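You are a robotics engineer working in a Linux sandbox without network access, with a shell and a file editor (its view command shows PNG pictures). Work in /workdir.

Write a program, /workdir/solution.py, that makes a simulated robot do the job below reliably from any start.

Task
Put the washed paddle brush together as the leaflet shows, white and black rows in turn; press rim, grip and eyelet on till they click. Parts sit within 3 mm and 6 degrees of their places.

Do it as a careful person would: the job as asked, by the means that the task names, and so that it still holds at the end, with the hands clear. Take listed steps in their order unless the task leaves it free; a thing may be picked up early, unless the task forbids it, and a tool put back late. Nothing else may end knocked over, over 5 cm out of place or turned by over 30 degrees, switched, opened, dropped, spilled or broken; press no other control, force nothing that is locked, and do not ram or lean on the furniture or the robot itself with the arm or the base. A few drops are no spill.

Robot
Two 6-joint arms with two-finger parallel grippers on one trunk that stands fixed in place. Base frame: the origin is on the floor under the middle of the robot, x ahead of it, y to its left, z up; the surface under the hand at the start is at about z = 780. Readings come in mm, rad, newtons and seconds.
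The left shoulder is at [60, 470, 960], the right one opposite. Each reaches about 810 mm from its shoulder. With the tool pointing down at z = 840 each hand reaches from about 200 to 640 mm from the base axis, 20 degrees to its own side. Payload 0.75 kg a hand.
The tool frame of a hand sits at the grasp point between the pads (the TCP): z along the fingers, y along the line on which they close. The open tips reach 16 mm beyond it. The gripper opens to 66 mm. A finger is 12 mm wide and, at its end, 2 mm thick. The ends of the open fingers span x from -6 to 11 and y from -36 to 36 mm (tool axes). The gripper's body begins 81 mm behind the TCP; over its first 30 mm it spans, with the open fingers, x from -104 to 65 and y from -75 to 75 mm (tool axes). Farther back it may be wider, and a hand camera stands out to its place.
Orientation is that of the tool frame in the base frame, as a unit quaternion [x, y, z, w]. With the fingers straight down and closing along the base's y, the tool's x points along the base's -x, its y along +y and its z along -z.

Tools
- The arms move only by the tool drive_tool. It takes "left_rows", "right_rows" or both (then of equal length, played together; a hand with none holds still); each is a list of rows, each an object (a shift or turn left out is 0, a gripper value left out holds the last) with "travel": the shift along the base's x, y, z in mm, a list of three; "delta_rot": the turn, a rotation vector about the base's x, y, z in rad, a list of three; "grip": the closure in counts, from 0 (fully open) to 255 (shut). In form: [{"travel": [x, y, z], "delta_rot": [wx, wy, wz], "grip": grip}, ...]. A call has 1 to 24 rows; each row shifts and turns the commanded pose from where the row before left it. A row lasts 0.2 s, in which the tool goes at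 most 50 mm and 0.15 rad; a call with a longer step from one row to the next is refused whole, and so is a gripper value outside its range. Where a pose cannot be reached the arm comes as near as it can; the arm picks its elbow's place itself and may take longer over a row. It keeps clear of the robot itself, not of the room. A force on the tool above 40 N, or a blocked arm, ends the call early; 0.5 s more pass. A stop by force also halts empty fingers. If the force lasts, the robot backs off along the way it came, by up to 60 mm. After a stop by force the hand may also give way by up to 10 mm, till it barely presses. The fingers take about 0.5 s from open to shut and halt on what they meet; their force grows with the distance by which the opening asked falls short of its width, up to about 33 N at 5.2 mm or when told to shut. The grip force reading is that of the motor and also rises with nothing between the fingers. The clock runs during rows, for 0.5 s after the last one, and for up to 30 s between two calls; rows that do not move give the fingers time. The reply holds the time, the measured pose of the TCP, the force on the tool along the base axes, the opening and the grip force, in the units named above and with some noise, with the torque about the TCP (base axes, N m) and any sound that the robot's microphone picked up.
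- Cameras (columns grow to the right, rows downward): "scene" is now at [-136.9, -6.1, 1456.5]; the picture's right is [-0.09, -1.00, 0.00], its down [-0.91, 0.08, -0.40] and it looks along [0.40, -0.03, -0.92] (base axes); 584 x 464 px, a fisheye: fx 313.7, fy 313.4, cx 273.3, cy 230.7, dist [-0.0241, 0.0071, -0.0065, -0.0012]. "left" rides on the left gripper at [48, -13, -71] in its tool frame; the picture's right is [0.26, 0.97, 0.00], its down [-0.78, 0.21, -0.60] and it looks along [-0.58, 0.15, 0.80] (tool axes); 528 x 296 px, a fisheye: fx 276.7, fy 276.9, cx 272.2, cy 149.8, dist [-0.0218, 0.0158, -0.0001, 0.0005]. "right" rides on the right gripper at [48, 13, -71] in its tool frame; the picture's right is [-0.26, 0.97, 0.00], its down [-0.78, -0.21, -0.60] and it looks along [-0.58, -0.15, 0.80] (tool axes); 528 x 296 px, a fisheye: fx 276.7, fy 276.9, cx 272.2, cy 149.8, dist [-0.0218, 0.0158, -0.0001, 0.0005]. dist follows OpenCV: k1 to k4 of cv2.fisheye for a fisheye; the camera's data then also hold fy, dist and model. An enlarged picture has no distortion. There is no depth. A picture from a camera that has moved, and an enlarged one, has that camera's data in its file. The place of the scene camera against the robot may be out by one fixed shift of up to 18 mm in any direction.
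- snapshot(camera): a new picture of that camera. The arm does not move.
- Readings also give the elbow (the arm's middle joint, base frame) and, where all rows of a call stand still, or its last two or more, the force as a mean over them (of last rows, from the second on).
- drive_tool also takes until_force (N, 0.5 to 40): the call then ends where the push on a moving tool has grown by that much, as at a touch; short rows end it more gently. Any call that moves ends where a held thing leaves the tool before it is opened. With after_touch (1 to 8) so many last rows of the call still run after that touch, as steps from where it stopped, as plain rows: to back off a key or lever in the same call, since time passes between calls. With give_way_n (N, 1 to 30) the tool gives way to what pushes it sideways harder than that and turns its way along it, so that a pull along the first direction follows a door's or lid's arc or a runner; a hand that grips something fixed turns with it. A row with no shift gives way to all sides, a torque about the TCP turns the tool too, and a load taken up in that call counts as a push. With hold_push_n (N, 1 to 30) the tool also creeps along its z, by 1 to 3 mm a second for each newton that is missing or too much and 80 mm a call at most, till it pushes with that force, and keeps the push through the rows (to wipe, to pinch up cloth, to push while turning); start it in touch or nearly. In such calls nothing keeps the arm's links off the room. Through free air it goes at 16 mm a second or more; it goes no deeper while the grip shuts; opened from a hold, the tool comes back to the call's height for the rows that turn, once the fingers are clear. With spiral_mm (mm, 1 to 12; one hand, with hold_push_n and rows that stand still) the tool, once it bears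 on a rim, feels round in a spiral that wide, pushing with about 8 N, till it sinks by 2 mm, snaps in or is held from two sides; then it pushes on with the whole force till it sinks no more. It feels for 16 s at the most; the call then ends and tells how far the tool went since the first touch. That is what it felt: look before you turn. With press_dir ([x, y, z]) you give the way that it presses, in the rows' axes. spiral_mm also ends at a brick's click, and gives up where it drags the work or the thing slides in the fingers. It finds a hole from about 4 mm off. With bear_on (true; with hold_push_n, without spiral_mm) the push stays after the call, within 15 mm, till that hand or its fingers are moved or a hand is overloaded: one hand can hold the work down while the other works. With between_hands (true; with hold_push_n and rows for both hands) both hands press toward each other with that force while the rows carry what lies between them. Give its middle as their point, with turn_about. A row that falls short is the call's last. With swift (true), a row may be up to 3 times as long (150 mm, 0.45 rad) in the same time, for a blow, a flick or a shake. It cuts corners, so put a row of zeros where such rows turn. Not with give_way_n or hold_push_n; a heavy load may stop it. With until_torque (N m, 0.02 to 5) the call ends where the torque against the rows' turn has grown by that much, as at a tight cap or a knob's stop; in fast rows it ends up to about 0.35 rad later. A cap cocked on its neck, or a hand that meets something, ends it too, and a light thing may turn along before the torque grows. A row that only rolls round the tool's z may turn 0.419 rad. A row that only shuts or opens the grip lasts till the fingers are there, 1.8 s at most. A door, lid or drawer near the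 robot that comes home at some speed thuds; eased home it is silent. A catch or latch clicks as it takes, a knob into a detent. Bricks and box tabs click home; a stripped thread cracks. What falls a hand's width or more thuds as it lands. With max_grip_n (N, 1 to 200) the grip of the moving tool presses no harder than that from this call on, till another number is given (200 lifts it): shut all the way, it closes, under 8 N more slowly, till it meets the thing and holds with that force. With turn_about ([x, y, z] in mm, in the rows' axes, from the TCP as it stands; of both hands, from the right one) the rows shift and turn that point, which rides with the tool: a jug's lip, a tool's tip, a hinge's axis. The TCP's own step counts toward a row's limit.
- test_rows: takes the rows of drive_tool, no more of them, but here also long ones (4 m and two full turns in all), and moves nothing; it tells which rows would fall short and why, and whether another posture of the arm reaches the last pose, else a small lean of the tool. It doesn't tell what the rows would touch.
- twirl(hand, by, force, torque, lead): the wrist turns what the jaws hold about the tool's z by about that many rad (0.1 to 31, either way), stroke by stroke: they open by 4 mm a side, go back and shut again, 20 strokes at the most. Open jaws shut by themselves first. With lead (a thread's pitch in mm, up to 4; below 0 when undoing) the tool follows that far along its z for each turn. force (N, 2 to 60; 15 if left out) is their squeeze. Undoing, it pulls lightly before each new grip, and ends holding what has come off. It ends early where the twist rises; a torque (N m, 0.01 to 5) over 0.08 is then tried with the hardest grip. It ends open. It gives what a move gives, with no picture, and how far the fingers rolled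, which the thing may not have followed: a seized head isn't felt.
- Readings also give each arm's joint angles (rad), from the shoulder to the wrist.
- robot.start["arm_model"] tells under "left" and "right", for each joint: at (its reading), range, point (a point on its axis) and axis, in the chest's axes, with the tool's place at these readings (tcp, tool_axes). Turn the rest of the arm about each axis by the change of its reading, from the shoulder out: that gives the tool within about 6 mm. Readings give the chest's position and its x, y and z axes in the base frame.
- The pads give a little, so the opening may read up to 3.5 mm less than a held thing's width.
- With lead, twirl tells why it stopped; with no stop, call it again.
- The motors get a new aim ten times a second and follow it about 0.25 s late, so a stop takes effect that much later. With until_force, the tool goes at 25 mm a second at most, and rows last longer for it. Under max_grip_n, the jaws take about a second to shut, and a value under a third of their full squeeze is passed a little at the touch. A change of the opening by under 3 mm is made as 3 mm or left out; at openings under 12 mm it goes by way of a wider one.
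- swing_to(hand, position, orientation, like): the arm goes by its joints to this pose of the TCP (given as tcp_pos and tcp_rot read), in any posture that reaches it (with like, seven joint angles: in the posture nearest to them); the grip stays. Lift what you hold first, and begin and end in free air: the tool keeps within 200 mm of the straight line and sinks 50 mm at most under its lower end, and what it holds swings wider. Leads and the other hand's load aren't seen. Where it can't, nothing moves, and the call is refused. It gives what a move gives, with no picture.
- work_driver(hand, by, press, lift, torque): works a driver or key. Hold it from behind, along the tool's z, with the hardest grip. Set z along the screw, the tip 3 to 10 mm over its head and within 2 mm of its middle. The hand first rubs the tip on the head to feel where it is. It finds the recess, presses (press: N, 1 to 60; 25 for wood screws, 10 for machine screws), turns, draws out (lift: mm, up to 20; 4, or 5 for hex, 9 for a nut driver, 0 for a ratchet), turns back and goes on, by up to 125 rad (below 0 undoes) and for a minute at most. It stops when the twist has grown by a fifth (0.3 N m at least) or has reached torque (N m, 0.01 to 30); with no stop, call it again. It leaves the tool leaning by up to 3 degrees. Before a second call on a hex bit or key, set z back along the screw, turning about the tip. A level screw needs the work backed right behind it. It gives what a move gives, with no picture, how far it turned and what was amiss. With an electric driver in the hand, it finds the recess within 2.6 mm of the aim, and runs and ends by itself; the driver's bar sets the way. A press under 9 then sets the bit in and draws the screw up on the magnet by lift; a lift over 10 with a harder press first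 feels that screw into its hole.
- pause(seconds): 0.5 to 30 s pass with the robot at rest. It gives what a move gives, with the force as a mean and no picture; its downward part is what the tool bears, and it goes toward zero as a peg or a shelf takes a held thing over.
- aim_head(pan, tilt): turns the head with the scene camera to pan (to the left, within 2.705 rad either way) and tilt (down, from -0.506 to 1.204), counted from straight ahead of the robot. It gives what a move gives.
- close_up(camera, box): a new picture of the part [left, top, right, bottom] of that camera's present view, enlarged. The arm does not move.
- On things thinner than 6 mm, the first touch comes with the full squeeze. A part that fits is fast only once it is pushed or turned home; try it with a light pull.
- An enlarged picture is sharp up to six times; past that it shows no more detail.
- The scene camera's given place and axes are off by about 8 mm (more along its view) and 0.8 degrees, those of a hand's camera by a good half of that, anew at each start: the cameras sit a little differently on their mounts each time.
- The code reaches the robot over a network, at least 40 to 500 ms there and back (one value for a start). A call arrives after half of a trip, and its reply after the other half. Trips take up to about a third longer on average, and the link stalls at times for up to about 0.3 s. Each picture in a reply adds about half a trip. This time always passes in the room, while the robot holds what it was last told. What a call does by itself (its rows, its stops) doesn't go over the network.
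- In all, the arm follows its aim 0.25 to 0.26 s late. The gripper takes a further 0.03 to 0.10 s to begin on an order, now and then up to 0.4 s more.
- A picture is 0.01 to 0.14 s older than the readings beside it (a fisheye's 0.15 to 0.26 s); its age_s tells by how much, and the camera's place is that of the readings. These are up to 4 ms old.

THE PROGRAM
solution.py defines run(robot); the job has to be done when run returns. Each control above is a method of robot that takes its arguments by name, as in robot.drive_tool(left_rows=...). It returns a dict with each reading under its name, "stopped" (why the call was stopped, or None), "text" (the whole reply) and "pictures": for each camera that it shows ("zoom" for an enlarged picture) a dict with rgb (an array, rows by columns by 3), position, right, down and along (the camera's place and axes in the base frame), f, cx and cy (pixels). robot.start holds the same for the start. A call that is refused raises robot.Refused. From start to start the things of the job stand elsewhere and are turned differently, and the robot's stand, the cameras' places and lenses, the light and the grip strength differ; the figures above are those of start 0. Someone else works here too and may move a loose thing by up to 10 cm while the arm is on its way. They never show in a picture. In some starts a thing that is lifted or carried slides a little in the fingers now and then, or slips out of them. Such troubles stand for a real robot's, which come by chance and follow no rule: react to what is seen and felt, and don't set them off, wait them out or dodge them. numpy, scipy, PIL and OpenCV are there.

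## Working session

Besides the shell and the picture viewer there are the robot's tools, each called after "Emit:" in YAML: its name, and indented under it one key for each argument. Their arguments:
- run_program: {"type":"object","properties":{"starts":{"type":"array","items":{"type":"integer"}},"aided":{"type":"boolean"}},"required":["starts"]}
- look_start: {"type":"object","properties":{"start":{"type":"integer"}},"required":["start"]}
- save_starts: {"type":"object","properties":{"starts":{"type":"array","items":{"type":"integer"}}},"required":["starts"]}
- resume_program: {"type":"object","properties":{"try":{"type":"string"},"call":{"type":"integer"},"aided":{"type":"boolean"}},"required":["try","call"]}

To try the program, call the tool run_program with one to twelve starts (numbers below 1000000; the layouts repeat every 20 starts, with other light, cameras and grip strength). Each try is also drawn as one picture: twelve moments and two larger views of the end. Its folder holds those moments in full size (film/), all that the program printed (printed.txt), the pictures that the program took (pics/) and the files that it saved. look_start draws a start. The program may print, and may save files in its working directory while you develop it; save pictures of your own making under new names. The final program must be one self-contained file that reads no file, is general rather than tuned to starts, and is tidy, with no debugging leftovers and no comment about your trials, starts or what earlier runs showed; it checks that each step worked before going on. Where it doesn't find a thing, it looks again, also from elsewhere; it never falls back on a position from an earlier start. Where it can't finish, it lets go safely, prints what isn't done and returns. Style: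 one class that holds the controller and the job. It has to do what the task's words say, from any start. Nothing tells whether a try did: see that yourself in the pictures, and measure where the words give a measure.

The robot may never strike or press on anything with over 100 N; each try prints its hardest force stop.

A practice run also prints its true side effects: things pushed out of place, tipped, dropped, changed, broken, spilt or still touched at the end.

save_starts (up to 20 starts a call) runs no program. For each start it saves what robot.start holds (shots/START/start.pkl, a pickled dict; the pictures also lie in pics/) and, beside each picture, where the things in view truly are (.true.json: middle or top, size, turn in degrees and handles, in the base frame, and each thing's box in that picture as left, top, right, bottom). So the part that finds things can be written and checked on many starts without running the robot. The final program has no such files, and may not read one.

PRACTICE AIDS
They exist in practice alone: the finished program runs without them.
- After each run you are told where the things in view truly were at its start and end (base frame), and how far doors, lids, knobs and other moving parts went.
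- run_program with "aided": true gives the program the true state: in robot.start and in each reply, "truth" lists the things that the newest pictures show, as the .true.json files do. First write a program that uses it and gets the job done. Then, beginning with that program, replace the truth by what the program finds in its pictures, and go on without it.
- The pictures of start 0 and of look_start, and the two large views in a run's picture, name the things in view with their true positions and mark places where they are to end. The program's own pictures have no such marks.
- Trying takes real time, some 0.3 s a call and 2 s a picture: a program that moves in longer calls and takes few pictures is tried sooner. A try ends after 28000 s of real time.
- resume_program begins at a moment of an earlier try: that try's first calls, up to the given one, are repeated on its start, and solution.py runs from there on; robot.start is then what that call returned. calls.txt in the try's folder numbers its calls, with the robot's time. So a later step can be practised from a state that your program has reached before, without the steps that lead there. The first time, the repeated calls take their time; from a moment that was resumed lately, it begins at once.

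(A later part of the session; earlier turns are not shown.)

```bash
cd /workdir; cat src/e_parts.py dev/debug.py
```

```text
# ---------------------------------------------------------------- how the parts are held and where they go

DOWN = frame(pitch=180)
ENDS, ALL_ROUND = (0, 180), range(0, 360, 30)
LEANS = range(-45, 46, 10)
MOVE_COST = 3.0
CLICK_TRAVEL = 1.3

# The underside of the gripper's body: its rail, the bracket behind it and the camera in front.
HAND = np.vstack([grid((-28, 28), range(-75, 76, 25), -81), grid(range(-104, -30, 19), (-28, 0, 28), -81),
                  grid((40, 64), (-24, 0, 24), -63)])

# The corners of the whole hand, from the fingertips to the wrist.
BULK = np.vstack([grid((4,), (-30, 30), 16), grid((-28, 28), (-75, 75), -81), grid((-104,), (-28, 28), -81),
                  grid((64,), (-24, 24), -63), grid((-42, 42), (-42, 42), -200)])


def tool_pose(yaw, back, height, lean, lift=4.0):
    """The tool with its tips at a height over the origin, set back towards its camera, and leaning away from it.

    Leaning tips are raised by up to lift; with no lift given, their lowest corners are what is placed.
    """
    point, lift = (TIP - [5 * np.sign(lean), 0, 0], 0) if lift is None else (TIP, lift * abs(np.sin(np.radians(lean))))
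    return frame(yaw=yaw) @ frame(-back, 0, height + lift) @ DOWN @ frame(pitch=lean) @ frame(*-point)


def grasp_rows(places, yaws, height, ideal_lean=5, lift=4.0, rest=np.eye(4)):
    """Tool poses in the frame of a part that lies in a rest, with their widths and costs.

    A place is x, set-back, width and cost.
    """
    return [(inv(rest) @ frame(x) @ tool_pose(yaw, back, height, lean, lift), width,
             cost + ((lean - ideal_lean) / (30 if lean > ideal_lean else 22)) ** 2)
            for x, back, width, cost in places for yaw in yaws for lean in LEANS]


def make_table(rows):
    poses, widths, costs = map(np.array, zip(*rows))
    return SimpleNamespace(poses=poses, widths=widths, costs=costs)


def make_thing(name, shape, grasps=None, home=None, yaws=ENDS, depth=0.0, presses=None, slack=1.0, sure=0.62):
    """A thing on the table. It goes home in the brush's frame at any of the yaws, entering depth above that.

    sure is the match of its edges that a good fit reaches.
    """
    return SimpleNamespace(
        name=name, shape=shape, grasps=grasps and make_table(grasps), presses=presses and make_table(presses),
        seats=None if home is None else np.array([home @ frame(yaw=yaw) for yaw in yaws]), depth=depth, slack=slack,
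        sure=sure, pose=None, level=None, host=None, seat=None, seen_by=None, surveyed=False, absent=[],
        shunned=np.zeros(len(grasps or ())))


def make_body():
    places = [(-72, 0, 23, 0), (-25, 0, 58, 1), (30, 0, 58, 3), (-120, 0, 27, 3), (-155, 0, 27, 5)]
    return make_thing("body", body_shape(), grasp_rows(places, ENDS, 2))


def make_row(slot):
    shape, by_pins = row_shape(slot % 2 == 0), [(0, 0, 34, 0)]
    grasps = grasp_rows(by_pins, (90, -90), 12.5, 12) + grasp_rows(by_pins, (90, -90), 0.5, 0, None, shape.rests[1])
    return make_thing(f"row {slot + 1}", shape, grasps, frame(SLOTS[slot], 0, 7.5, 90), depth=6.5, slack=1.6,
                      sure=0.52)


def make_parts():
    """The parts in the leaflet's order."""
    cushion = make_thing("cushion", cushion_shape(), grasp_rows([(0, 15, 50, 0), (0, 35, 50, 2)], ENDS, 4.5),
                         frame(z=4), depth=3)
    rim = make_thing("rim", rim_shape(), grasp_rows([(0, 10, 58, 0), (0, 30, 58, 2)], ENDS, 3), frame(z=7), depth=7,
                     presses=grasp_rows([(0, 0, 45, 0), (0, 18, 45, 3)], ENDS, 10, 0, None))
    grip = make_thing("grip", grip_shape(), grasp_rows([(0, 0, 15, 0), (0, 20, 15, 1.5)], ENDS, 5.5),
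                      frame(GROOVE_X, 0, 6.7), depth=4.3,
                      presses=grasp_rows([(0, 0, 0, 0), (0, 12, 0, 3)], ALL_ROUND, 11.7, 0, None))
    shape = eyelet_shape()
    grasps = (grasp_rows([(0, 0, 17.5, 0)], ALL_ROUND, 10.3, 10, 1)
              + grasp_rows([(5, 0, 17.5, 0)], ENDS, 6, 0, 1, shape.rests[1]))
    eyelet = make_thing("eyelet", shape, grasps, frame(HOLE_X, 0, 1), ALL_ROUND, depth=10, sure=0.52,
                        presses=grasp_rows([(0, 0, 10, 0)], ALL_ROUND, 15.5, 0, None))
    return [cushion, *map(make_row, (0, 2, 4, 6, 1, 3, 5)), rim, grip, eyelet]


def opening_for(width):
    return np.minimum(width + np.where(width < 30, 16, 13), 66)


def corners_of(thing):
    return apply(thing.pose, thing.shape.corners)


def middle_of(thing):
    return corners_of(thing).mean(0)


def radius_of(thing):
    return norm(thing.shape.corners[:, :2] - thing.shape.corners[:, :2].mean(0), axis=1).max()


def footprint(thing, origin, grow=0.0):
    """A thing's outline in the cells of the table's map."""
    corners = thing.shape.corners + grow * np.sign(thing.shape.corners - thing.shape.corners.mean(0))
    return cv2.convexHull((apply(thing.pose, corners)[:, :2] - origin)[:, ::-1].astype(np.int32))


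def canted(grasps):
    """Each grasp upright and canted to either side, with the cost of that: a loose part turns with the pads."""
    shares = np.array([0, -0.5, 0.5, -1, 1])
    angles = shares[:, None] * np.arcsin(7 / opening_for(grasps.widths))
    cants = np.array([[compose((0, 0, -2 * abs(share)), spin(0, angle)) for angle in row]
                      for share, row in zip(shares, angles)])
    return grasps.poses @ frame(*TIP) @ cants @ frame(*-TIP), 3 * np.abs(shares)[:, None]


def distance_to(thing, points):
    """How far points are from a thing, up to 10 mm."""
    local, distance = apply(inv(thing.pose), points), np.full(points.shape[:-1], 10.0)
    near = ((local > thing.shape.corners.min(0) - 10) & (local < thing.shape.corners.max(0) + [10, 10, 30])).all(-1)
    solids = thing.shape.solids
    distance[near] = (solids[..., :3] @ local[near].T + solids[..., 3:]).max(1).min(0).clip(max=10)
    return distance


def standing_out(part, seat):
    """How far the highest corner of a part's foot is above a seat."""
    return apply(inv(seat) @ part.pose, part.shape.corners[::2] * [0.9, 0.9, 1])[:, 2].max()


def overlaps(thing, other):
    """Whether a thing lies on another, or against it."""
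    points = apply(thing.pose, thing.shape.edges[:, :3])
    points[:, 2] = other.pose[2, 3] + 3
    return distance_to(other, points).min() < 2.5


def ferried(costs, there):
    """Costs by arm and grasp if a thing may be set down and taken anew, given those of holding it at each spot."""
    by_spot = (costs[:, None] + there).min((0, 2)) + MOVE_COST
    return np.minimum(costs, (by_spot[:, None] + there).min(1, initial=np.inf)), by_spot


def crowding(poses, widths, obstacles, floor):
    """The cost of having the hand at poses, shut to widths and opened from them, among obstacles on a floor."""
    def placed(points):
        return points @ poses[:, :3, :3].transpose(0, 2, 1) + poses[:, None, :3, 3]

    up, across, outer, side, wide = (values.ravel() for values in np.meshgrid(
        [0, 4, 9, 15, 24, 36], np.linspace(0, 1, 5), [0, 1], [-1, 1], [False, True]))
    gaps = np.where(wide, opening_for(widths)[:, None], widths[:, None])
    fingers = placed(np.stack(np.broadcast_arrays(
        across * (9.9 + 0.548 * up) - 1 - 0.37 * up,
        side * (gaps / 2 + 0.098 * up + outer * (1.7 + 0.351 * up)), 16 - up), -1))
    hand = placed(HAND)
    room = np.minimum(fingers[..., 2].min(1) - floor + 2, hand[..., 2].min(1) - floor - 8)
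    for thing in obstacles:
        room = np.minimum(room, np.minimum(distance_to(thing, fingers).min(1), 2 * distance_to(thing, hand).min(1) - 12))
    cost = 6 * np.exp(-room.clip(min=-3) / 1.5) + 0.05 * (48 + floor - hand[..., 2].min(1)).clip(min=0)
    return np.where(room > -3, cost, np.inf)

import pickle as _pk, sys as _sys, traceback as _tb, time as _time
np.set_printoptions(suppress=True,linewidth=170,precision=1)
def fmt(o):return np.r_[o[:3],np.degrees(o[3:])]
def xyw(T):return '(%.0f %.0f %.0f y%.0f t%.0f)'%(*T[:3,3],yaw_of(T),tilt_of(T))
KEYS=(('brush body','body',frame(60.5)),('cushion','cushion',frame()),('brush rim','rim',frame()),('handle grip','grip',frame()),('eyelet','eyelet',frame()),('drying rack','rack',frame()),('board','board',frame()))
class Dbg(BrushAssembler):
    def __init__(s,robot):
        s.log=open('log.txt','w');s.nview=0;s.nfit=0;s.fits=[];s.ncall=0;s.truth={};s.nsurvey=0;s.settles=[];s.moves=[];s.last=[];s.sunk=False
        super().__init__(robot)
    def say(s,*a):print('%.0f'%s.reply['time_s'],*a,file=s.log,flush=True)
    def note(s,t):s.say('TROUBLE',t,'call',s.ncall);super().note(t)
    def call(s,c,**k):
        r=super().call(c,**k);s.ncall+=1
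        for t in r.get('truth',[]):s.truth[t['name'] if 'row' not in t['name'] and 'hairb' not in t['name'] else (t['name'],round(t['centre'][1]/20))]=t
        s.last=r.get('truth') or s.last
        extra=[l for l in r['text'].split('\n') if l.startswith('heard')]
        if extra or r['stopped']:s.say('   !',_sys._getframe(2).f_code.co_name,r['stopped'],extra)
        return r
    def close_up(s,*a):
        v=super().close_up(*a);s.nview+=1;v.n=s.nview;cv2.imwrite('view%03d.jpg'%v.n,v.rgb[...,::-1],[1,95]);return v
    def settle(s,arm,goal,point,tol,hover=0.,**k):
        n=super().settle(arm,goal,point,tol,hover,**k);s.settles.append(n);s.say('   settle',n,fmt(pose_error(s.pose(arm)@frame(*point),goal@frame(*point))));return n
    def fit(s,arm,view,thing,spread,prior=None):
        global locate
        L=locate;got=[]
        def spy(*a,**kw):
            f=L(*a,**kw);got.append((a,f.pose.copy()));return f
        locate=spy
        try:fit=super().fit(arm,view,thing,spread,prior)
        finally:locate=L
        (v,sh,pr,sp,scr),T=got[-1];s.nfit+=1
        s.say('   fit',s.nfit,_sys._getframe(1).f_code.co_name[:5],thing.name,'%.2f %.2f %.1f'%(fit.match,fit.share,fit.tint),fmt(offset(thing.pose,fit.pose)),'z%.1f'%fit.pose[2,3],s.tr(thing))
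        s.fits.append(dict(n=s.nfit,view=view.n,name=thing.name,f=v.f,centre=v.centre,cam=v.pose,shape=sh,prior=pr,spread=sp,screens=scr.astype('f4'),pose=T,match=fit.match,share=fit.share,q=s.joints(arm),bias=arm.bias.copy(),mount=arm.mount,arm=arm.name,tcp=s.reply[arm.name+'_tcp_pos'],held=arm.held and arm.held.name,who=_sys._getframe(1).f_code.co_name,time=s.reply['time_s']))
        return fit
    def pick(s,arm,thing,i):
        G=thing.grasps.poses[i];s.say('PICK',arm.name,thing.name,xyw(thing.pose),'grasp',i,'lean',i%10*10-45,'stretch %.0f'%postures(arm,thing.pose@G)[1],'call',s.ncall)
        super().pick(arm,thing,i);s.say(' held',s.gap(arm),fmt(offset(inv(G),arm.in_hand)))
    def put(s,arm,spot):
        t=arm.held;s.say('PUT',t.name,xyw(spot));super().put(arm,spot);s.say(' put',fmt(offset(spot,t.pose)))
    def insert(s,arm,host,seat):
        s.say('INSERT',arm.held.name,xyw(host.pose),'stretch %.0f'%postures(arm,host.pose@seat@inv(arm.in_hand))[1],'call',s.ncall);s.target=host,seat;super().insert(arm,host,seat)
    def sink(s,arm,h,p):
        super().sink(arm,h,p);s.sunk=True;who=_sys._getframe(1).f_code.co_name
        s.say(' sunk',who,fmt(offset(s.target[0].pose@s.target[1],s.pose(arm)@arm.in_hand)) if who=='insert' else '%.1f'%(apply(s.pose(arm),p)[2]-h),s.reply[arm.name+'_ft_force'][2])
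    def press(s,arm,f,p):
        a=apply(s.pose(arm),p);super().press(arm,f,p);s.say(' press',f,apply(s.pose(arm),p)-a,s.reply[arm.name+'_ft_force'])
    def inspect(s,arm,part):
        try:return super().inspect(arm,part)
        finally:
            seat=s.body.pose@min(part.seats,key=lambda seat:norm(offset(s.body.pose@seat,part.pose)[3:]));s.say(' seat',part.name,fmt(offset(seat,part.pose)),'out %.1f'%standing_out(part,seat),s.tr(part))
    def tr(s,t):
        k=[k for k,n,_ in KEYS if n==t.name];c=[x for x in s.last if (k[0] if k else 'row') in x['name']]
        if not c:return ''
        x=min(c,key=lambda x:norm(middle_of(t)-x['centre']));return 'T(%.0f %.0f %.0f y%.0f)'%(*x['centre'],x.get('yaw',0))
    def look(s,arm,thing,spread):
        v=super().look(arm,thing,spread)
        if arm.held and spread is LOOSE and s.sunk:s.say(' contact',fmt(offset(s.target[0].pose@s.target[1],arm.held.pose)),'out %.1f'%standing_out(arm.held,s.target[0].pose@s.target[1]),s.tr(arm.held))
        s.sunk=False;return v
    def work_spot(s,parts):
        t=_time.time();r=super().work_spot(parts);s.say('SPOT',None if r is None else xyw(r),'%.0fs'%(_time.time()-t));return r
    def overview(s):
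        v=super().overview();s.nsurvey+=1;cv2.imwrite('over%d.png'%s.nsurvey,v.rgb[...,::-1].round().astype('u1'));_pk.dump((v.f,v.centre,v.pose,s.truth),open('over%d.pkl'%s.nsurvey,'wb'));return v
    def calibrate(s,arm):
        r=super().calibrate(arm);s.say('CAL',arm.name,r,(arm.bias*1e3).round(),s.scene_shift,'call',s.ncall);return r
    def come_to_rest(s,arm,goal,used):
        q=s.joints(arm);super().come_to_rest(arm,goal,used);q1=s.joints(arm);s.moves.append((arm.name,q,goal,used,q1,arm.lead.copy()))
    def survey(s,things):
        super().survey(things);s.say('SURVEY',[t.name+xyw(t.pose) for t in things],'call',s.ncall)
    def sort_rows(s):
        r=super().sort_rows();s.say('ROWS',r,[int(round((x.pose[1,3]-s.rack.pose[1,3])/27)) for x in s.rows],'call',s.ncall);return r
    def check_rows(s):
        r=super().check_rows();s.say('CHECK',[p.name for p in s.parts]);return r
    def second_sight(s,*a):
        v,f=super().second_sight(*a);s.say(' second',f and xyw(f.pose));return v,f
    def dump(s):_pk.dump((s.moves,s.fits),open('dump.pkl','wb'))
def run(robot):
    b=Dbg(robot)
    try:b.assemble();print('done',np.mean(b.settles).round(1))
    except Exception: b.say(_tb.format_exc());print(_tb.format_exc()[-160:])
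    b.dump()
```

```bash
cd /workdir; cat src/f_ctl.py
```

```text
# ---------------------------------------------------------------- the controller and the job

CRUISE = 78.0
LEVELS = (0, 8, 16, -13, -27)  # a thing may lie on the table, on other things, or on a lower top beside it

# Tolerances of a move and spreads of a look: three shifts in mm and three turns in rad.
FINE = np.array([0.22, 0.22, 1.6, 0.018, 0.018, 0.0055])
MEDIUM = np.array([0.7, 0.7, 0.7, 0.025, 0.025, 0.015])
ROUGH = np.array([3.0, 3.0, 6.0, 0.09, 0.09, 0.07])
FLAT = np.array([3.0, 3.0, 1.2, 0.004, 0.004, 0.07])
LOOSE = np.array([2.4, 2.4, 0.8, 0.004, 0.004, 0.02])
NEAR = np.array([1.2, 1.2, 0.5, 0.003, 0.003, 0.01])
TIGHT = np.array([0.5, 0.5, 0.3, 0.002, 0.002, 0.004])

# Spreads in the tool's axes: the pads leave a part free only in their own plane.
IN_HAND = np.array([1.0, 0.25, 0.8, 0.01, 0.025, 0.012])
SLID = np.array([4.0, 0.4, 4.0, 0.03, 0.15, 0.04])


class Trouble(Exception):
    """A step did not work. If a thing was missed, the trouble names it."""

    def __init__(self, message, missing=None):
        super().__init__(message)
        self.missing = missing


class BrushAssembler:
    def __init__(self, robot):
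        self.robot, self.reply = robot, robot.start
        self.arms = [make_arm(robot.start, name) for name in ("left", "right")]
        self.rack, self.board = make_thing("rack", rack_shape()), make_thing("board", board_shape())
        self.body, self.parts, self.fitted = make_body(), make_parts(), []
        self.rows = [part for part in self.parts if part.name.startswith("row")]
        self.casts = {camera: np.zeros((1, 3)) for camera in ("scene", "left", "right")}
        self.clicks = 0
        self.resting = False
        self.scene_shift = np.zeros(3)
        self.bare, self.leaflet = None, frame(x=AREA[0] + AREA_SIZE[0])

    @property
    def things(self):
        """All that lies about: the parts that are fitted have become one with the body."""
        return [thing for thing in (self.body, self.rack, self.board, *self.parts) if thing.pose is not None]

    def move_thing(self, thing, pose):
        thing.pose = pose
        for other in self.parts:
            if other.host is thing:
                other.pose = pose @ other.seat

    def intrusion(self, poses, points):
        """How far points that ride with poses come into the room that is kept clear in front of the leaflet."""
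        x, y, z, one = inv(frame(*self.scene_shift) @ self.leaflet)
        depth = (x - LEAFLET_SLOPE * z + 12 * one) @ poses @ np.c_[points, np.ones(len(points))].T
        beside = np.abs(y @ poses @ np.c_[points, np.ones(len(points))].T) > LEAFLET_WIDTH / 2 + 12
        return np.where(beside, -100, depth).max(-1)

    def reach_cost(self, arm, poses):
        depth = self.intrusion(poses, BULK)
        return strain(arm, poses) + np.where(depth < 6, 0.15 * (depth + 15).clip(min=0), np.inf)

    def neighbours(self, thing, margin):
        return [other for other in self.things if other is not thing and
                norm(middle_of(other) - middle_of(thing)) < radius_of(other) + radius_of(thing) + margin]

    # ------------------------------------------------------------ readings and moves

    def call(self, control, **arguments):
        """Uses a control, keeping its readings and counting the clicks that it hears."""
        reply = getattr(self.robot, control)(**arguments)
        if "left_tcp_pos" in reply:
            self.reply, self.resting = reply, control == "pause"
        heard = [line for line in reply["text"].splitlines() if line.startswith("heard")]
        self.clicks += any("snap" in line or "click" in line for line in heard)
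        return reply

    def rest(self):
        """The joints creep on for a moment after a move, and a picture is older than its readings."""
        if not self.resting:
            self.call("pause", seconds=0.6)

    def joints(self, arm):
        return np.array(self.reply[arm.name + "_joint angles"])[JOINTS] * arm.signs

    def gap(self, arm):
        return self.reply[arm.name + "_finger_gap"]

    def pose(self, arm):
        return tool_at(arm, self.joints(arm), self.reply[arm.name + "_tcp_pos"], arm.bias)

    def set_aim(self, arm, aim):
        """Commands these joint angles exactly."""
        pose = forward(arm, aim)
        self.call("swing_to", hand=arm.name, position=pose[:3, 3].tolist(),
                  orientation=Rotation.from_matrix(pose[:3, :3]).as_quat().tolist(),
                  like=np.insert(aim * arm.signs, 2, 0).tolist())
        arm.aim = self.joints(arm) if self.reply["stopped"] else aim

    def drive(self, arm, aims, gap=None):
        """Plays a series of commanded joint angles. False if the call was stopped."""
        rows, last = [], forward(arm, arm.aim)
        shut = {} if gap is None else {"grip": int(np.clip(round(255 - gap * 3.86), 0, 255))}
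        for aim in aims:
            pose = forward(arm, aim)
            step = pose_error(last, pose)
            count = int(max(norm(step[:3]) / 49, norm(step[3:]) / 0.148)) + 1
            rows += [{"travel": (step[:3] / count).tolist(), "delta_rot": (step[3:] / count).tolist(), **shut}] * count
            last = pose
        for first in range(0, len(rows), 24):
            self.call("drive_tool", **{arm.name + "_rows": rows[first:first + 24]})
            if self.reply["stopped"]:
                arm.aim = self.joints(arm)
                return False
        arm.aim = aims[-1]
        return True

    def path_aims(self, arm, goals, stride):
        """The commands for straight moves, and the joint angles at their end."""
        q, aims = self.joints(arm), []
        bulk = np.vstack([BULK, apply(arm.in_hand, arm.held.shape.corners)]) if arm.held else BULK
        for goal in goals:
            path = straight_path(arm, q + arm.bias, goal + arm.bias, stride, lambda poses: self.intrusion(poses, bulk))
            for point in path - arm.bias:
                heading = np.clip((point - q) / 0.001, -1, 1)
                if not aims:
                    aims.append(command(arm, q, 0.8 * heading))
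                aims.append(command(arm, point, heading))
                q = point
        return aims

    def solve(self, arm, pose):
        q = inverse(arm, pose)
        if q is None:
            raise Trouble("a pose is out of reach")
        return q - arm.bias

    def travel(self, arm, *poses, stride=42, gap=None):
        """Straight moves through free air."""
        if not self.drive(arm, self.path_aims(arm, [self.solve(arm, pose) for pose in poses], stride), gap):
            raise Trouble("a move was stopped: " + self.reply["stopped"])

    def come_to_rest(self, arm, goal, used):
        """Backs the used joints off and runs them up to the goal, while the others stay."""
        still = command(arm, self.joints(arm), 0)
        self.set_aim(arm, np.where(used, command(arm, goal - APPROACH * RUN_UP, -APPROACH), still))
        self.set_aim(arm, np.where(used, command(arm, goal, APPROACH) + arm.lead, still))
        self.rest()
        arm.lead = np.clip(arm.lead + 0.25 * used * (goal - self.joints(arm)), -0.008, 0.008)

    def arrive(self, arm, pose):
        """Comes down onto a pose with all joints."""
        goal = self.solve(arm, pose)
        if not self.drive(arm, self.path_aims(arm, [goal - APPROACH * RUN_UP], 10)):
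            raise Trouble("a move was stopped: " + self.reply["stopped"])
        self.set_aim(arm, command(arm, goal, APPROACH) + arm.lead)

    def settle(self, arm, goal, point, tolerance, hover=0.0, tries=16):
        """Brings a point of the tool onto its place in the goal, or so far above that the shoulder alone drops it there."""
        self.rest()
        for attempt in range(tries + 1):
            q, pose = self.joints(arm), self.pose(arm) @ frame(*point)
            slopes, error = jacobian(arm, q + arm.bias, pose[:3, 3]), pose_error(pose, goal @ frame(*point))
            if hover:
                slant = slopes[:, 1] / slopes[2, 1] * (np.arange(6) != 2)
                slopes, error = slopes - np.outer(slant, slopes[2]), error - slant * error[2]
                error[2] += hover
            error, slopes = error / tolerance, slopes / tolerance[:, None]
            if norm(error) < 1.3 + 0.07 * attempt or attempt == tries:
                return attempt
            step, used = joint_step(slopes, error)
            self.come_to_rest(arm, q + step, used)

    def sink(self, arm, height, point):
        """Lowers a point of the tool to a height by the shoulder alone, which only presses lightly if it is blocked."""
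        q, place = self.joints(arm), apply(self.pose(arm), point)
        shoulder, elbow = np.eye(6)[1:3]
        step = shoulder * (height - place[2]) / jacobian(arm, q + arm.bias, place)[2, 1]
        self.drive(arm, [command(arm, q + step * share, shoulder + brace * elbow) + shoulder * arm.lead
                         for share, brace in ((0.2, 0), (0.4, 0), (0.6, 0), (0.8, 0.4), (1, 0.7), (1, 0.7))])

    def press(self, arm, force, point):
        """Pushes straight down at a point of the tool, with the joints wound up in proportion."""
        q = self.joints(arm)
        slopes = jacobian(arm, q + arm.bias, apply(self.pose(arm), point))
        wind = -force * slopes[2] / STIFFNESS
        return self.drive(arm, [command(arm, q + wind * share, np.clip(wind / 0.01, -1, 1))
                                for share in (0.2, 0.4, 0.6, 0.8, 1, 1)])

    def relax(self, arm):
        self.drive(arm, [command(arm, self.joints(arm), 0)] * 2)

    def set_gap(self, arm, gap):
        self.drive(arm, [command(arm, self.joints(arm), 0)], gap)

    def within_reach(self, arm, pose, height):
        """The pose raised to a height, and drawn towards the shoulder as far as the arm needs it."""
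        pose = raised(pose, max(height - pose[2, 3], 0))
        inwards = frame(*unit((arm.shoulder - pose[:3, 3]) * [1, 1, 0]) * 5)
        for _ in range(12):
            if inverse(arm, pose) is not None:
                break
            pose = inwards @ pose
        return pose

    def rise(self, arm, height):
        """Straight up, slowly at first."""
        start = self.pose(arm)
        self.travel(arm, self.within_reach(arm, start, start[2, 3] + min(height, 12)), stride=4)
        if height > 12:
            self.travel(arm, self.within_reach(arm, start, start[2, 3] + height), stride=15)

    def go_to(self, arm, pose, gap=None):
        """To a pose by way of the cruising height, once the other arm is out of the way."""
        for other in self.arms:
            if other is not arm:
                self.park(other)
        self.cruise(arm, pose, gap)

    def cruise(self, arm, pose, gap=None):
        start, height = self.pose(arm), TABLE + CRUISE
        up = [self.within_reach(arm, start, height)] if start[2, 3] < height - 10 else []
        over = [self.within_reach(arm, pose, height)] if pose[2, 3] < height - 10 else []
        arm.parked = False
        self.travel(arm, *up, *over, pose, stride=30 if arm.held else 42, gap=gap)

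    def park(self, arm):
        if not arm.parked:
            pose = frame(280, np.copysign(450, arm.shoulder[1]), TABLE + 220) @ DOWN
            if arm.aim is not None:
                self.cruise(arm, pose)
            self.set_aim(arm, inverse(arm, pose))
            arm.parked = True

    # ------------------------------------------------------------ seeing with the hands

    def close_up(self, camera, lens, points):
        """An enlarged picture round points given in the camera's axes."""
        limit = np.array(lens["rgb"].shape[1::-1])
        where = fisheye_pixels(lens, points).clip(0, limit)
        low, high = np.maximum(where.min(0) - 10, 0), np.minimum(where.max(0) + 10, limit)
        reply = self.call("close_up", camera=camera, box=[int(value) for value in (*low, *high)])
        picture = reply["pictures"]["zoom"]
        self.casts[camera] = np.vstack([self.casts[camera], greys(picture["rgb"])])
        return make_view(picture, np.median(self.casts[camera], 0))

    def find_fingers(self, arm):
        """Finds where the camera truly sits from its picture of the open fingers."""
        self.rest()
        fingers, prior = finger_shape(self.gap(arm)), inv(arm.given_mount)
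        view = self.close_up(arm.name, arm.lens, apply(prior, fingers.edges[:, :3] * [1.5, 1.2, 1.3]))
        spread = np.array([5, 5, 5, 0.008, 0.008, 0.008])
        fit = max((fit_edges(view, fingers, prior, prior, spread, [], 5.0) for _ in range(3)),
                  key=lambda fit: fit.match)
        arm.mount = inv(fit.pose)
        return fit.match > 0.7

    def shoot(self, arm, thing, margin, within=np.inf):
        """A close-up of a thing, or of what of it lies within a distance of the tool."""
        self.rest()
        tool = self.pose(arm)
        if arm.held:
            arm.held.pose = tool @ arm.in_hand
        points = apply(thing.pose, thing.shape.edges[::2, :3])
        distance = norm(points - tool[:3, 3], axis=1)
        points = np.vstack([points[distance < max(within, distance.min() + 30)] + shift
                            for shift in grid((-margin, margin), (-margin, margin), 0)])
        if arm.held and within < np.inf:
            points = np.vstack([points, corners_of(arm.held)])
        camera = tool @ arm.mount
        points = apply(inv(camera), points)
        seen = in_picture(arm.lens, points, -15)
        view = self.close_up(arm.name, arm.lens, points[seen] if seen.any() else points)
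        view.pose = camera
        return view

    def screens(self, arm, view, thing):
        """What may hide a thing from a hand's camera, as solids in the camera's axes."""
        solids = [moved(inv(arm.mount), finger_shape(self.gap(arm)).solids, 0.6)]
        if thing is not arm.held:
            solids += [moved(inv(view.pose) @ other.pose, other.shape.solids, 0.4) for other in self.neighbours(thing, 40)
                       if other is arm.held or (other.host or other).seen_by is arm and other is not thing.host]
        return np.vstack(solids)

    def fit(self, arm, view, thing, spread, prior=None):
        """Fits a thing in a hand's picture near where it is thought to be.

        The spread is in the base's axes, or in the tool's if the hand holds the thing.
        """
        shape, prior = thing.shape, thing.pose if prior is None else prior
        axes = (inv(self.pose(arm)) @ prior if thing is arm.held else prior)[:3, :3]
        if thing is arm.held and shape.colour == "red":
            shape = squashed(shape, (self.gap(arm) + 0.4) / (2 * shape.corners[:, 1].max()))
        screens = self.screens(arm, view, thing)
        fit = locate(view, shape, inv(view.pose) @ prior, np.sqrt(spread.reshape(2, 3) ** 2 @ axes ** 2).ravel(), screens)
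        fit.tint, fit.pose = tint(view, shape, fit.pose, screens), view.pose @ fit.pose
        return fit

    def refit(self, arm, thing, spread):
        """Takes a picture, checks what the hand holds in it, and fits a thing that has been sighted."""
        view = self.shoot(arm, thing, spread[0] + 3, 180)
        if arm.held:
            self.check_held(arm, view)
        if thing.level is None:
            return view, self.fit(arm, view, thing, spread * [1, 1, 1.5, 3, 3, 1])
        firmness = 0.6 if arm.held else 1
        fit = self.fit(arm, view, thing, spread * [1, 1, *[firmness] * 3, 1], levelled(thing.pose, thing.level))
        if fit.match > 0.66:
            thing.level += (0.2 if arm.held else 1) * min(fit.share, 0.6) * (fit.pose[2, 3] - thing.level)
        return view, fit

    def look(self, arm, thing, spread):
        """Corrects the pose of a thing that has been sighted."""
        view, fit = self.refit(arm, thing, spread)
        if fit.share > 0.07:
            if fit.match < thing.sure - 0.2:
                thing.seen_by = None
                raise Trouble(f"the {thing.name} is not where it was")
            self.move_thing(thing, fit.pose)
        return view

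    def approach(self, arm, thing, goal, height, gap=None):
        """Goes to a height over a pose in a thing's frame, and makes sure that the thing is still there."""
        self.go_to(arm, self.within_reach(arm, thing.pose @ goal, (thing.pose @ goal)[2, 3] + height), gap)
        view, fit = self.refit(arm, thing, LOOSE)
        if fit.share > 0.07 and (fit.match < thing.sure or norm(fit.pose[:3, 3] - thing.pose[:3, 3]) > 6):
            before = thing.pose
            self.sight(arm, thing, thing.pose @ goal)
            if norm(thing.pose[:3, 3] - before[:3, 3]) > 15:
                raise Trouble(f"the {thing.name} has moved")
            self.go_to(arm, self.within_reach(arm, thing.pose @ goal, (thing.pose @ goal)[2, 3] + height), gap)
            return self.look(arm, thing, LOOSE)
        if fit.share > 0.07:
            self.move_thing(thing, fit.pose)
        return view

    def holding(self, arm):
        return arm.held is not None and self.gap(arm) > arm.width - 5

    def check_held(self, arm, view=None):
        """Measures how the part sits between the fingers, in case it has slid."""
        part = arm.held
        self.rest()
        if not self.holding(arm):
            raise Trouble(f"the {part.name} has left the fingers")

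        def fit(spread, in_hand):
            return self.fit(arm, view, part, spread, self.pose(arm) @ in_hand)

        best = view and fit(IN_HAND, arm.anchor)
        if not best or best.match < arm.held_match - 0.1 or best.share < 0.15:
            view = self.shoot(arm, part, 8)
            best, slid = fit(IN_HAND, arm.anchor), fit(SLID, arm.in_hand)
            if slid.match > best.match + 0.06 or arm.held_match is None:
                best = slid if slid.match > best.match + 0.06 else best
                arm.anchor = inv(self.pose(arm)) @ best.pose
            arm.held_match = best.match
        if best.match < 0.35:
            raise Trouble(f"the {part.name} sits askew in the fingers")
        part.pose, arm.in_hand = best.pose, inv(self.pose(arm)) @ best.pose

    def vantage(self, arm, thing, tool, height, reach, last_eye=None):
        """A pose near the tool's next one from which the camera sees most of a thing and of the ground round it.

        Given the place of the last look, it is seen from another side.
        """
        points = apply(thing.pose, thing.shape.edges[:, :3])[::len(thing.shape.edges) // 60]
        points += np.c_[RANDOM.uniform(-reach, reach, (len(points), 2)) * 0.6, np.zeros(len(points))]
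        solids = finger_shape(self.gap(arm) if arm.held else 66).solids
        attitudes = [(0, tool[:3, :3])]
        if arm.held:
            solids = np.vstack([solids, moved(arm.in_hand, arm.held.shape.solids)])
        else:
            attitudes += [(0.1, tool_pose(yaw_of(tool) + 180, 0, 0, lean)[:3, :3]) for lean in (5, 25)]
        options = []
        for (cost, attitude), yaw, x, y, z in product(attitudes, range(-135, 181, 45), (-30, 10, 50, 110),
                                                      (0, -65, 65), (0, 40)):
            axes = spin(2, np.radians(yaw)) @ attitude
            tips = apply(frame(*middle_of(thing)[:2], TABLE + height, yaw_of(axes)), (x, y, z))
            options.append((cost + abs(yaw) / 200 + abs(y) / 200 + (z + abs(x - 10)) / 120, compose(tips - axes @ TIP, axes)))
        costs, poses = map(np.array, zip(*options))
        costs = costs + 0.3 * self.reach_cost(arm, poses)
        if last_eye is not None:
            rays = unit((poses @ arm.mount)[:, :3, 3] - middle_of(thing))
            costs += 12 * (0.55 - norm(rays - unit(last_eye - middle_of(thing)), axis=1)).clip(min=0)
        best = np.inf, None
        for index in np.argsort(costs):
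            if costs[index] >= best[0]:
                break
            local = apply(inv(poses[index]), points)
            seen = in_picture(arm.lens, apply(inv(arm.mount), local), 5) & ~hidden(local, arm.mount[:3, 3], solids)
            best = min(best, (costs[index] + 8 * (1 - seen.mean()), index))
        if best[1] is None:
            raise Trouble(f"the {thing.name} is too far to be looked at", thing)
        return poses[best[1]]

    def search(self, arm, view, thing, reach, level=None):
        """The best fit of a thing that lies in any way near where it is thought to be, flat if it can; or None."""
        screens, levels = self.screens(arm, view, thing), LEVELS if level is None else [level]
        found = [candidates(view, thing.shape, np.r_[middle_of(thing)[:2], TABLE + height], reach, screens)
                 for height in levels]
        free = ROUGH if level is None else np.r_[FLAT[:3], ROUGH[3:]]
        tries = [(0, free, pose) for _, pose in sorted(sum(found, []), key=lambda option: -option[0])[:3]]
        if arm.calibrated:
            tries += [(0.2 if thing in (self.body, self.rack) else 0.04, FLAT, pose) for _, pose in found[0][:2]]
        fits = [(bonus, self.fit(arm, view, thing, spread, like(thing.shape, pose, thing.pose)))
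                for bonus, spread, pose in tries]
        fits = [(bonus + fit.match, fit) for bonus, fit in fits
                if fit.match > thing.sure - 0.07 and fit.share > 0.15 and fit.tint > -0.1]
        return max(fits, key=lambda option: option[0], default=(0, None))[1]

    def sight(self, arm, thing, tool):
        """Goes and finds a thing with the hand's camera; if it is not there, looks for it from higher up."""
        for height, reach in ((62, 40), (170, 130), (62, 30)):
            self.go_to(arm, self.vantage(arm, thing, tool, height, reach), None if arm.held else 66)
            view = self.shoot(arm, thing, reach)
            fit = self.search(arm, view, thing, reach)
            if fit and reach > 100:
                self.move_thing(thing, fit.pose)
            elif fit:
                if radius_of(thing) < 40:
                    view, fit = self.second_sight(arm, view, thing, tool, fit)
                if fit:
                    return self.adopt(arm, view, thing, fit.pose)
            elif reach != 40:
                break
        raise Trouble(f"the {thing.name} was not found", thing)

    def second_sight(self, arm, first, thing, tool, fit):
        """One picture does not tell how far off a small thing is: looks again from another side."""
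        before, thing.pose = thing.pose, fit.pose
        self.go_to(arm, self.vantage(arm, thing, tool, 62, 15, first.pose[:3, 3]))
        view = self.shoot(arm, thing, 22)
        fit, middles = self.search(arm, view, thing, 25), [middle_of(thing)]
        if fit:
            thing.pose = fit.pose
            point, miss = meeting(np.array([first.pose[:3, 3], view.pose[:3, 3]]), [*middles, middle_of(thing)])
            rest = min(thing.shape.rests, key=lambda rest: abs(rest[2, 2] - fit.pose[2, 2]))
            level = point[2] - apply(rest, thing.shape.corners.mean(0))[2] - TABLE
            fit = self.search(arm, view, thing, 20, level) if miss < 4 and -45 < level < 35 else None
        thing.pose = before
        return view, fit

    def realign(self, shift):
        """A sighting tells by how much the view from the head is out, which holds for all that rests on that view."""
        self.scene_shift = self.scene_shift + shift * [1, 1, 0]
        for other in self.things:
            if other.seen_by is None and not other.host:
                self.move_thing(other, frame(*shift[:2]) @ other.pose)

    def adopt(self, arm, view, thing, pose):
        """Takes over a sighting, with what it tells about the things close by."""
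        shift, fresh = apply(pose, thing.shape.corners).mean(0) - middle_of(thing), thing.surveyed
        self.place(arm, thing, pose)
        if fresh and norm(shift[:2]) < (15 if arm.calibrated else 45):
            self.realign(shift)
        for other in [] if arm.held else self.neighbours(thing, 15):
            if other.seen_by is not arm and not other.host:
                flat = other in (self.body, self.rack, self.board) and arm.calibrated
                fit = self.fit(arm, view, other, (FLAT if flat else ROUGH) * [2, 2, 1, 1, 1, 1])
                if fit.match > 0.6 and fit.share > (0.08 if other is self.board else 0.25) and fit.tint > 0:
                    self.move_thing(other, fit.pose)
                    other.seen_by = None

    def place(self, arm, thing, pose):
        self.move_thing(thing, pose)
        thing.seen_by, thing.surveyed, thing.level = arm, False, pose[2, 3] if tilt_of(pose) < 1.2 else None

    def calibrate(self, arm):
        """Learns the bias of an arm's joints by looking at one level thing from all sides."""
        circle = np.array([tool_pose(yaw, 15, 58, lean) for lean in (-15, 5, 25) for yaw in range(0, 360, 15)])
        options = [self.rack, self.body] + [part for part in self.parts if part.name == "rim"]
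        thing = max(options, key=lambda thing: (strain(arm, frame(*middle_of(thing)[:2], TABLE) @ circle) < 3).mean()
                    - 0.2 * (thing is self.body))
        self.sight(arm, thing, frame(*middle_of(thing)) @ tool_pose(0, 0, 0, 10))
        sighted = middle_of(thing)
        poses = frame(*middle_of(thing)[:2], TABLE) @ circle
        costs, rolls, leans = self.reach_cost(arm, poses), postures(arm, poses)[0][:, 5], np.repeat([-1, 0, 1], 24)
        mount, sightings, guess = arm.mount, [], levelled(thing.pose, TABLE + 8 * (thing.name == "rim"))
        for count, roll in enumerate(np.linspace(-2.4, 2.4, 8) * (np.sign(self.joints(arm)[5]) or 1)):
            self.go_to(arm, poses[np.argmin(0.3 * costs + 2 * np.abs(rolls + roll) + leans * (-1) ** count)])
            view = self.shoot(arm, thing, 15)
            fit = self.fit(arm, view, thing, ROUGH * (2 if len(sightings) < 2 else 0.7))
            if fit.match > 0.66:
                sightings.append((self.joints(arm), self.reply[arm.name + "_tcp_pos"], inv(view.pose) @ fit.pose))
                arm.bias, arm.mount, pose, errors = fit_arm(arm, mount, sightings, guess)
                self.place(arm, thing, pose)
        if len(sightings) < 5 or np.sum(errors < 5) < 5:
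            arm.bias, arm.mount, thing.seen_by = np.zeros(6), mount, None
            return False
        arm.calibrated = True
        self.realign(middle_of(thing) - sighted)
        return True
```

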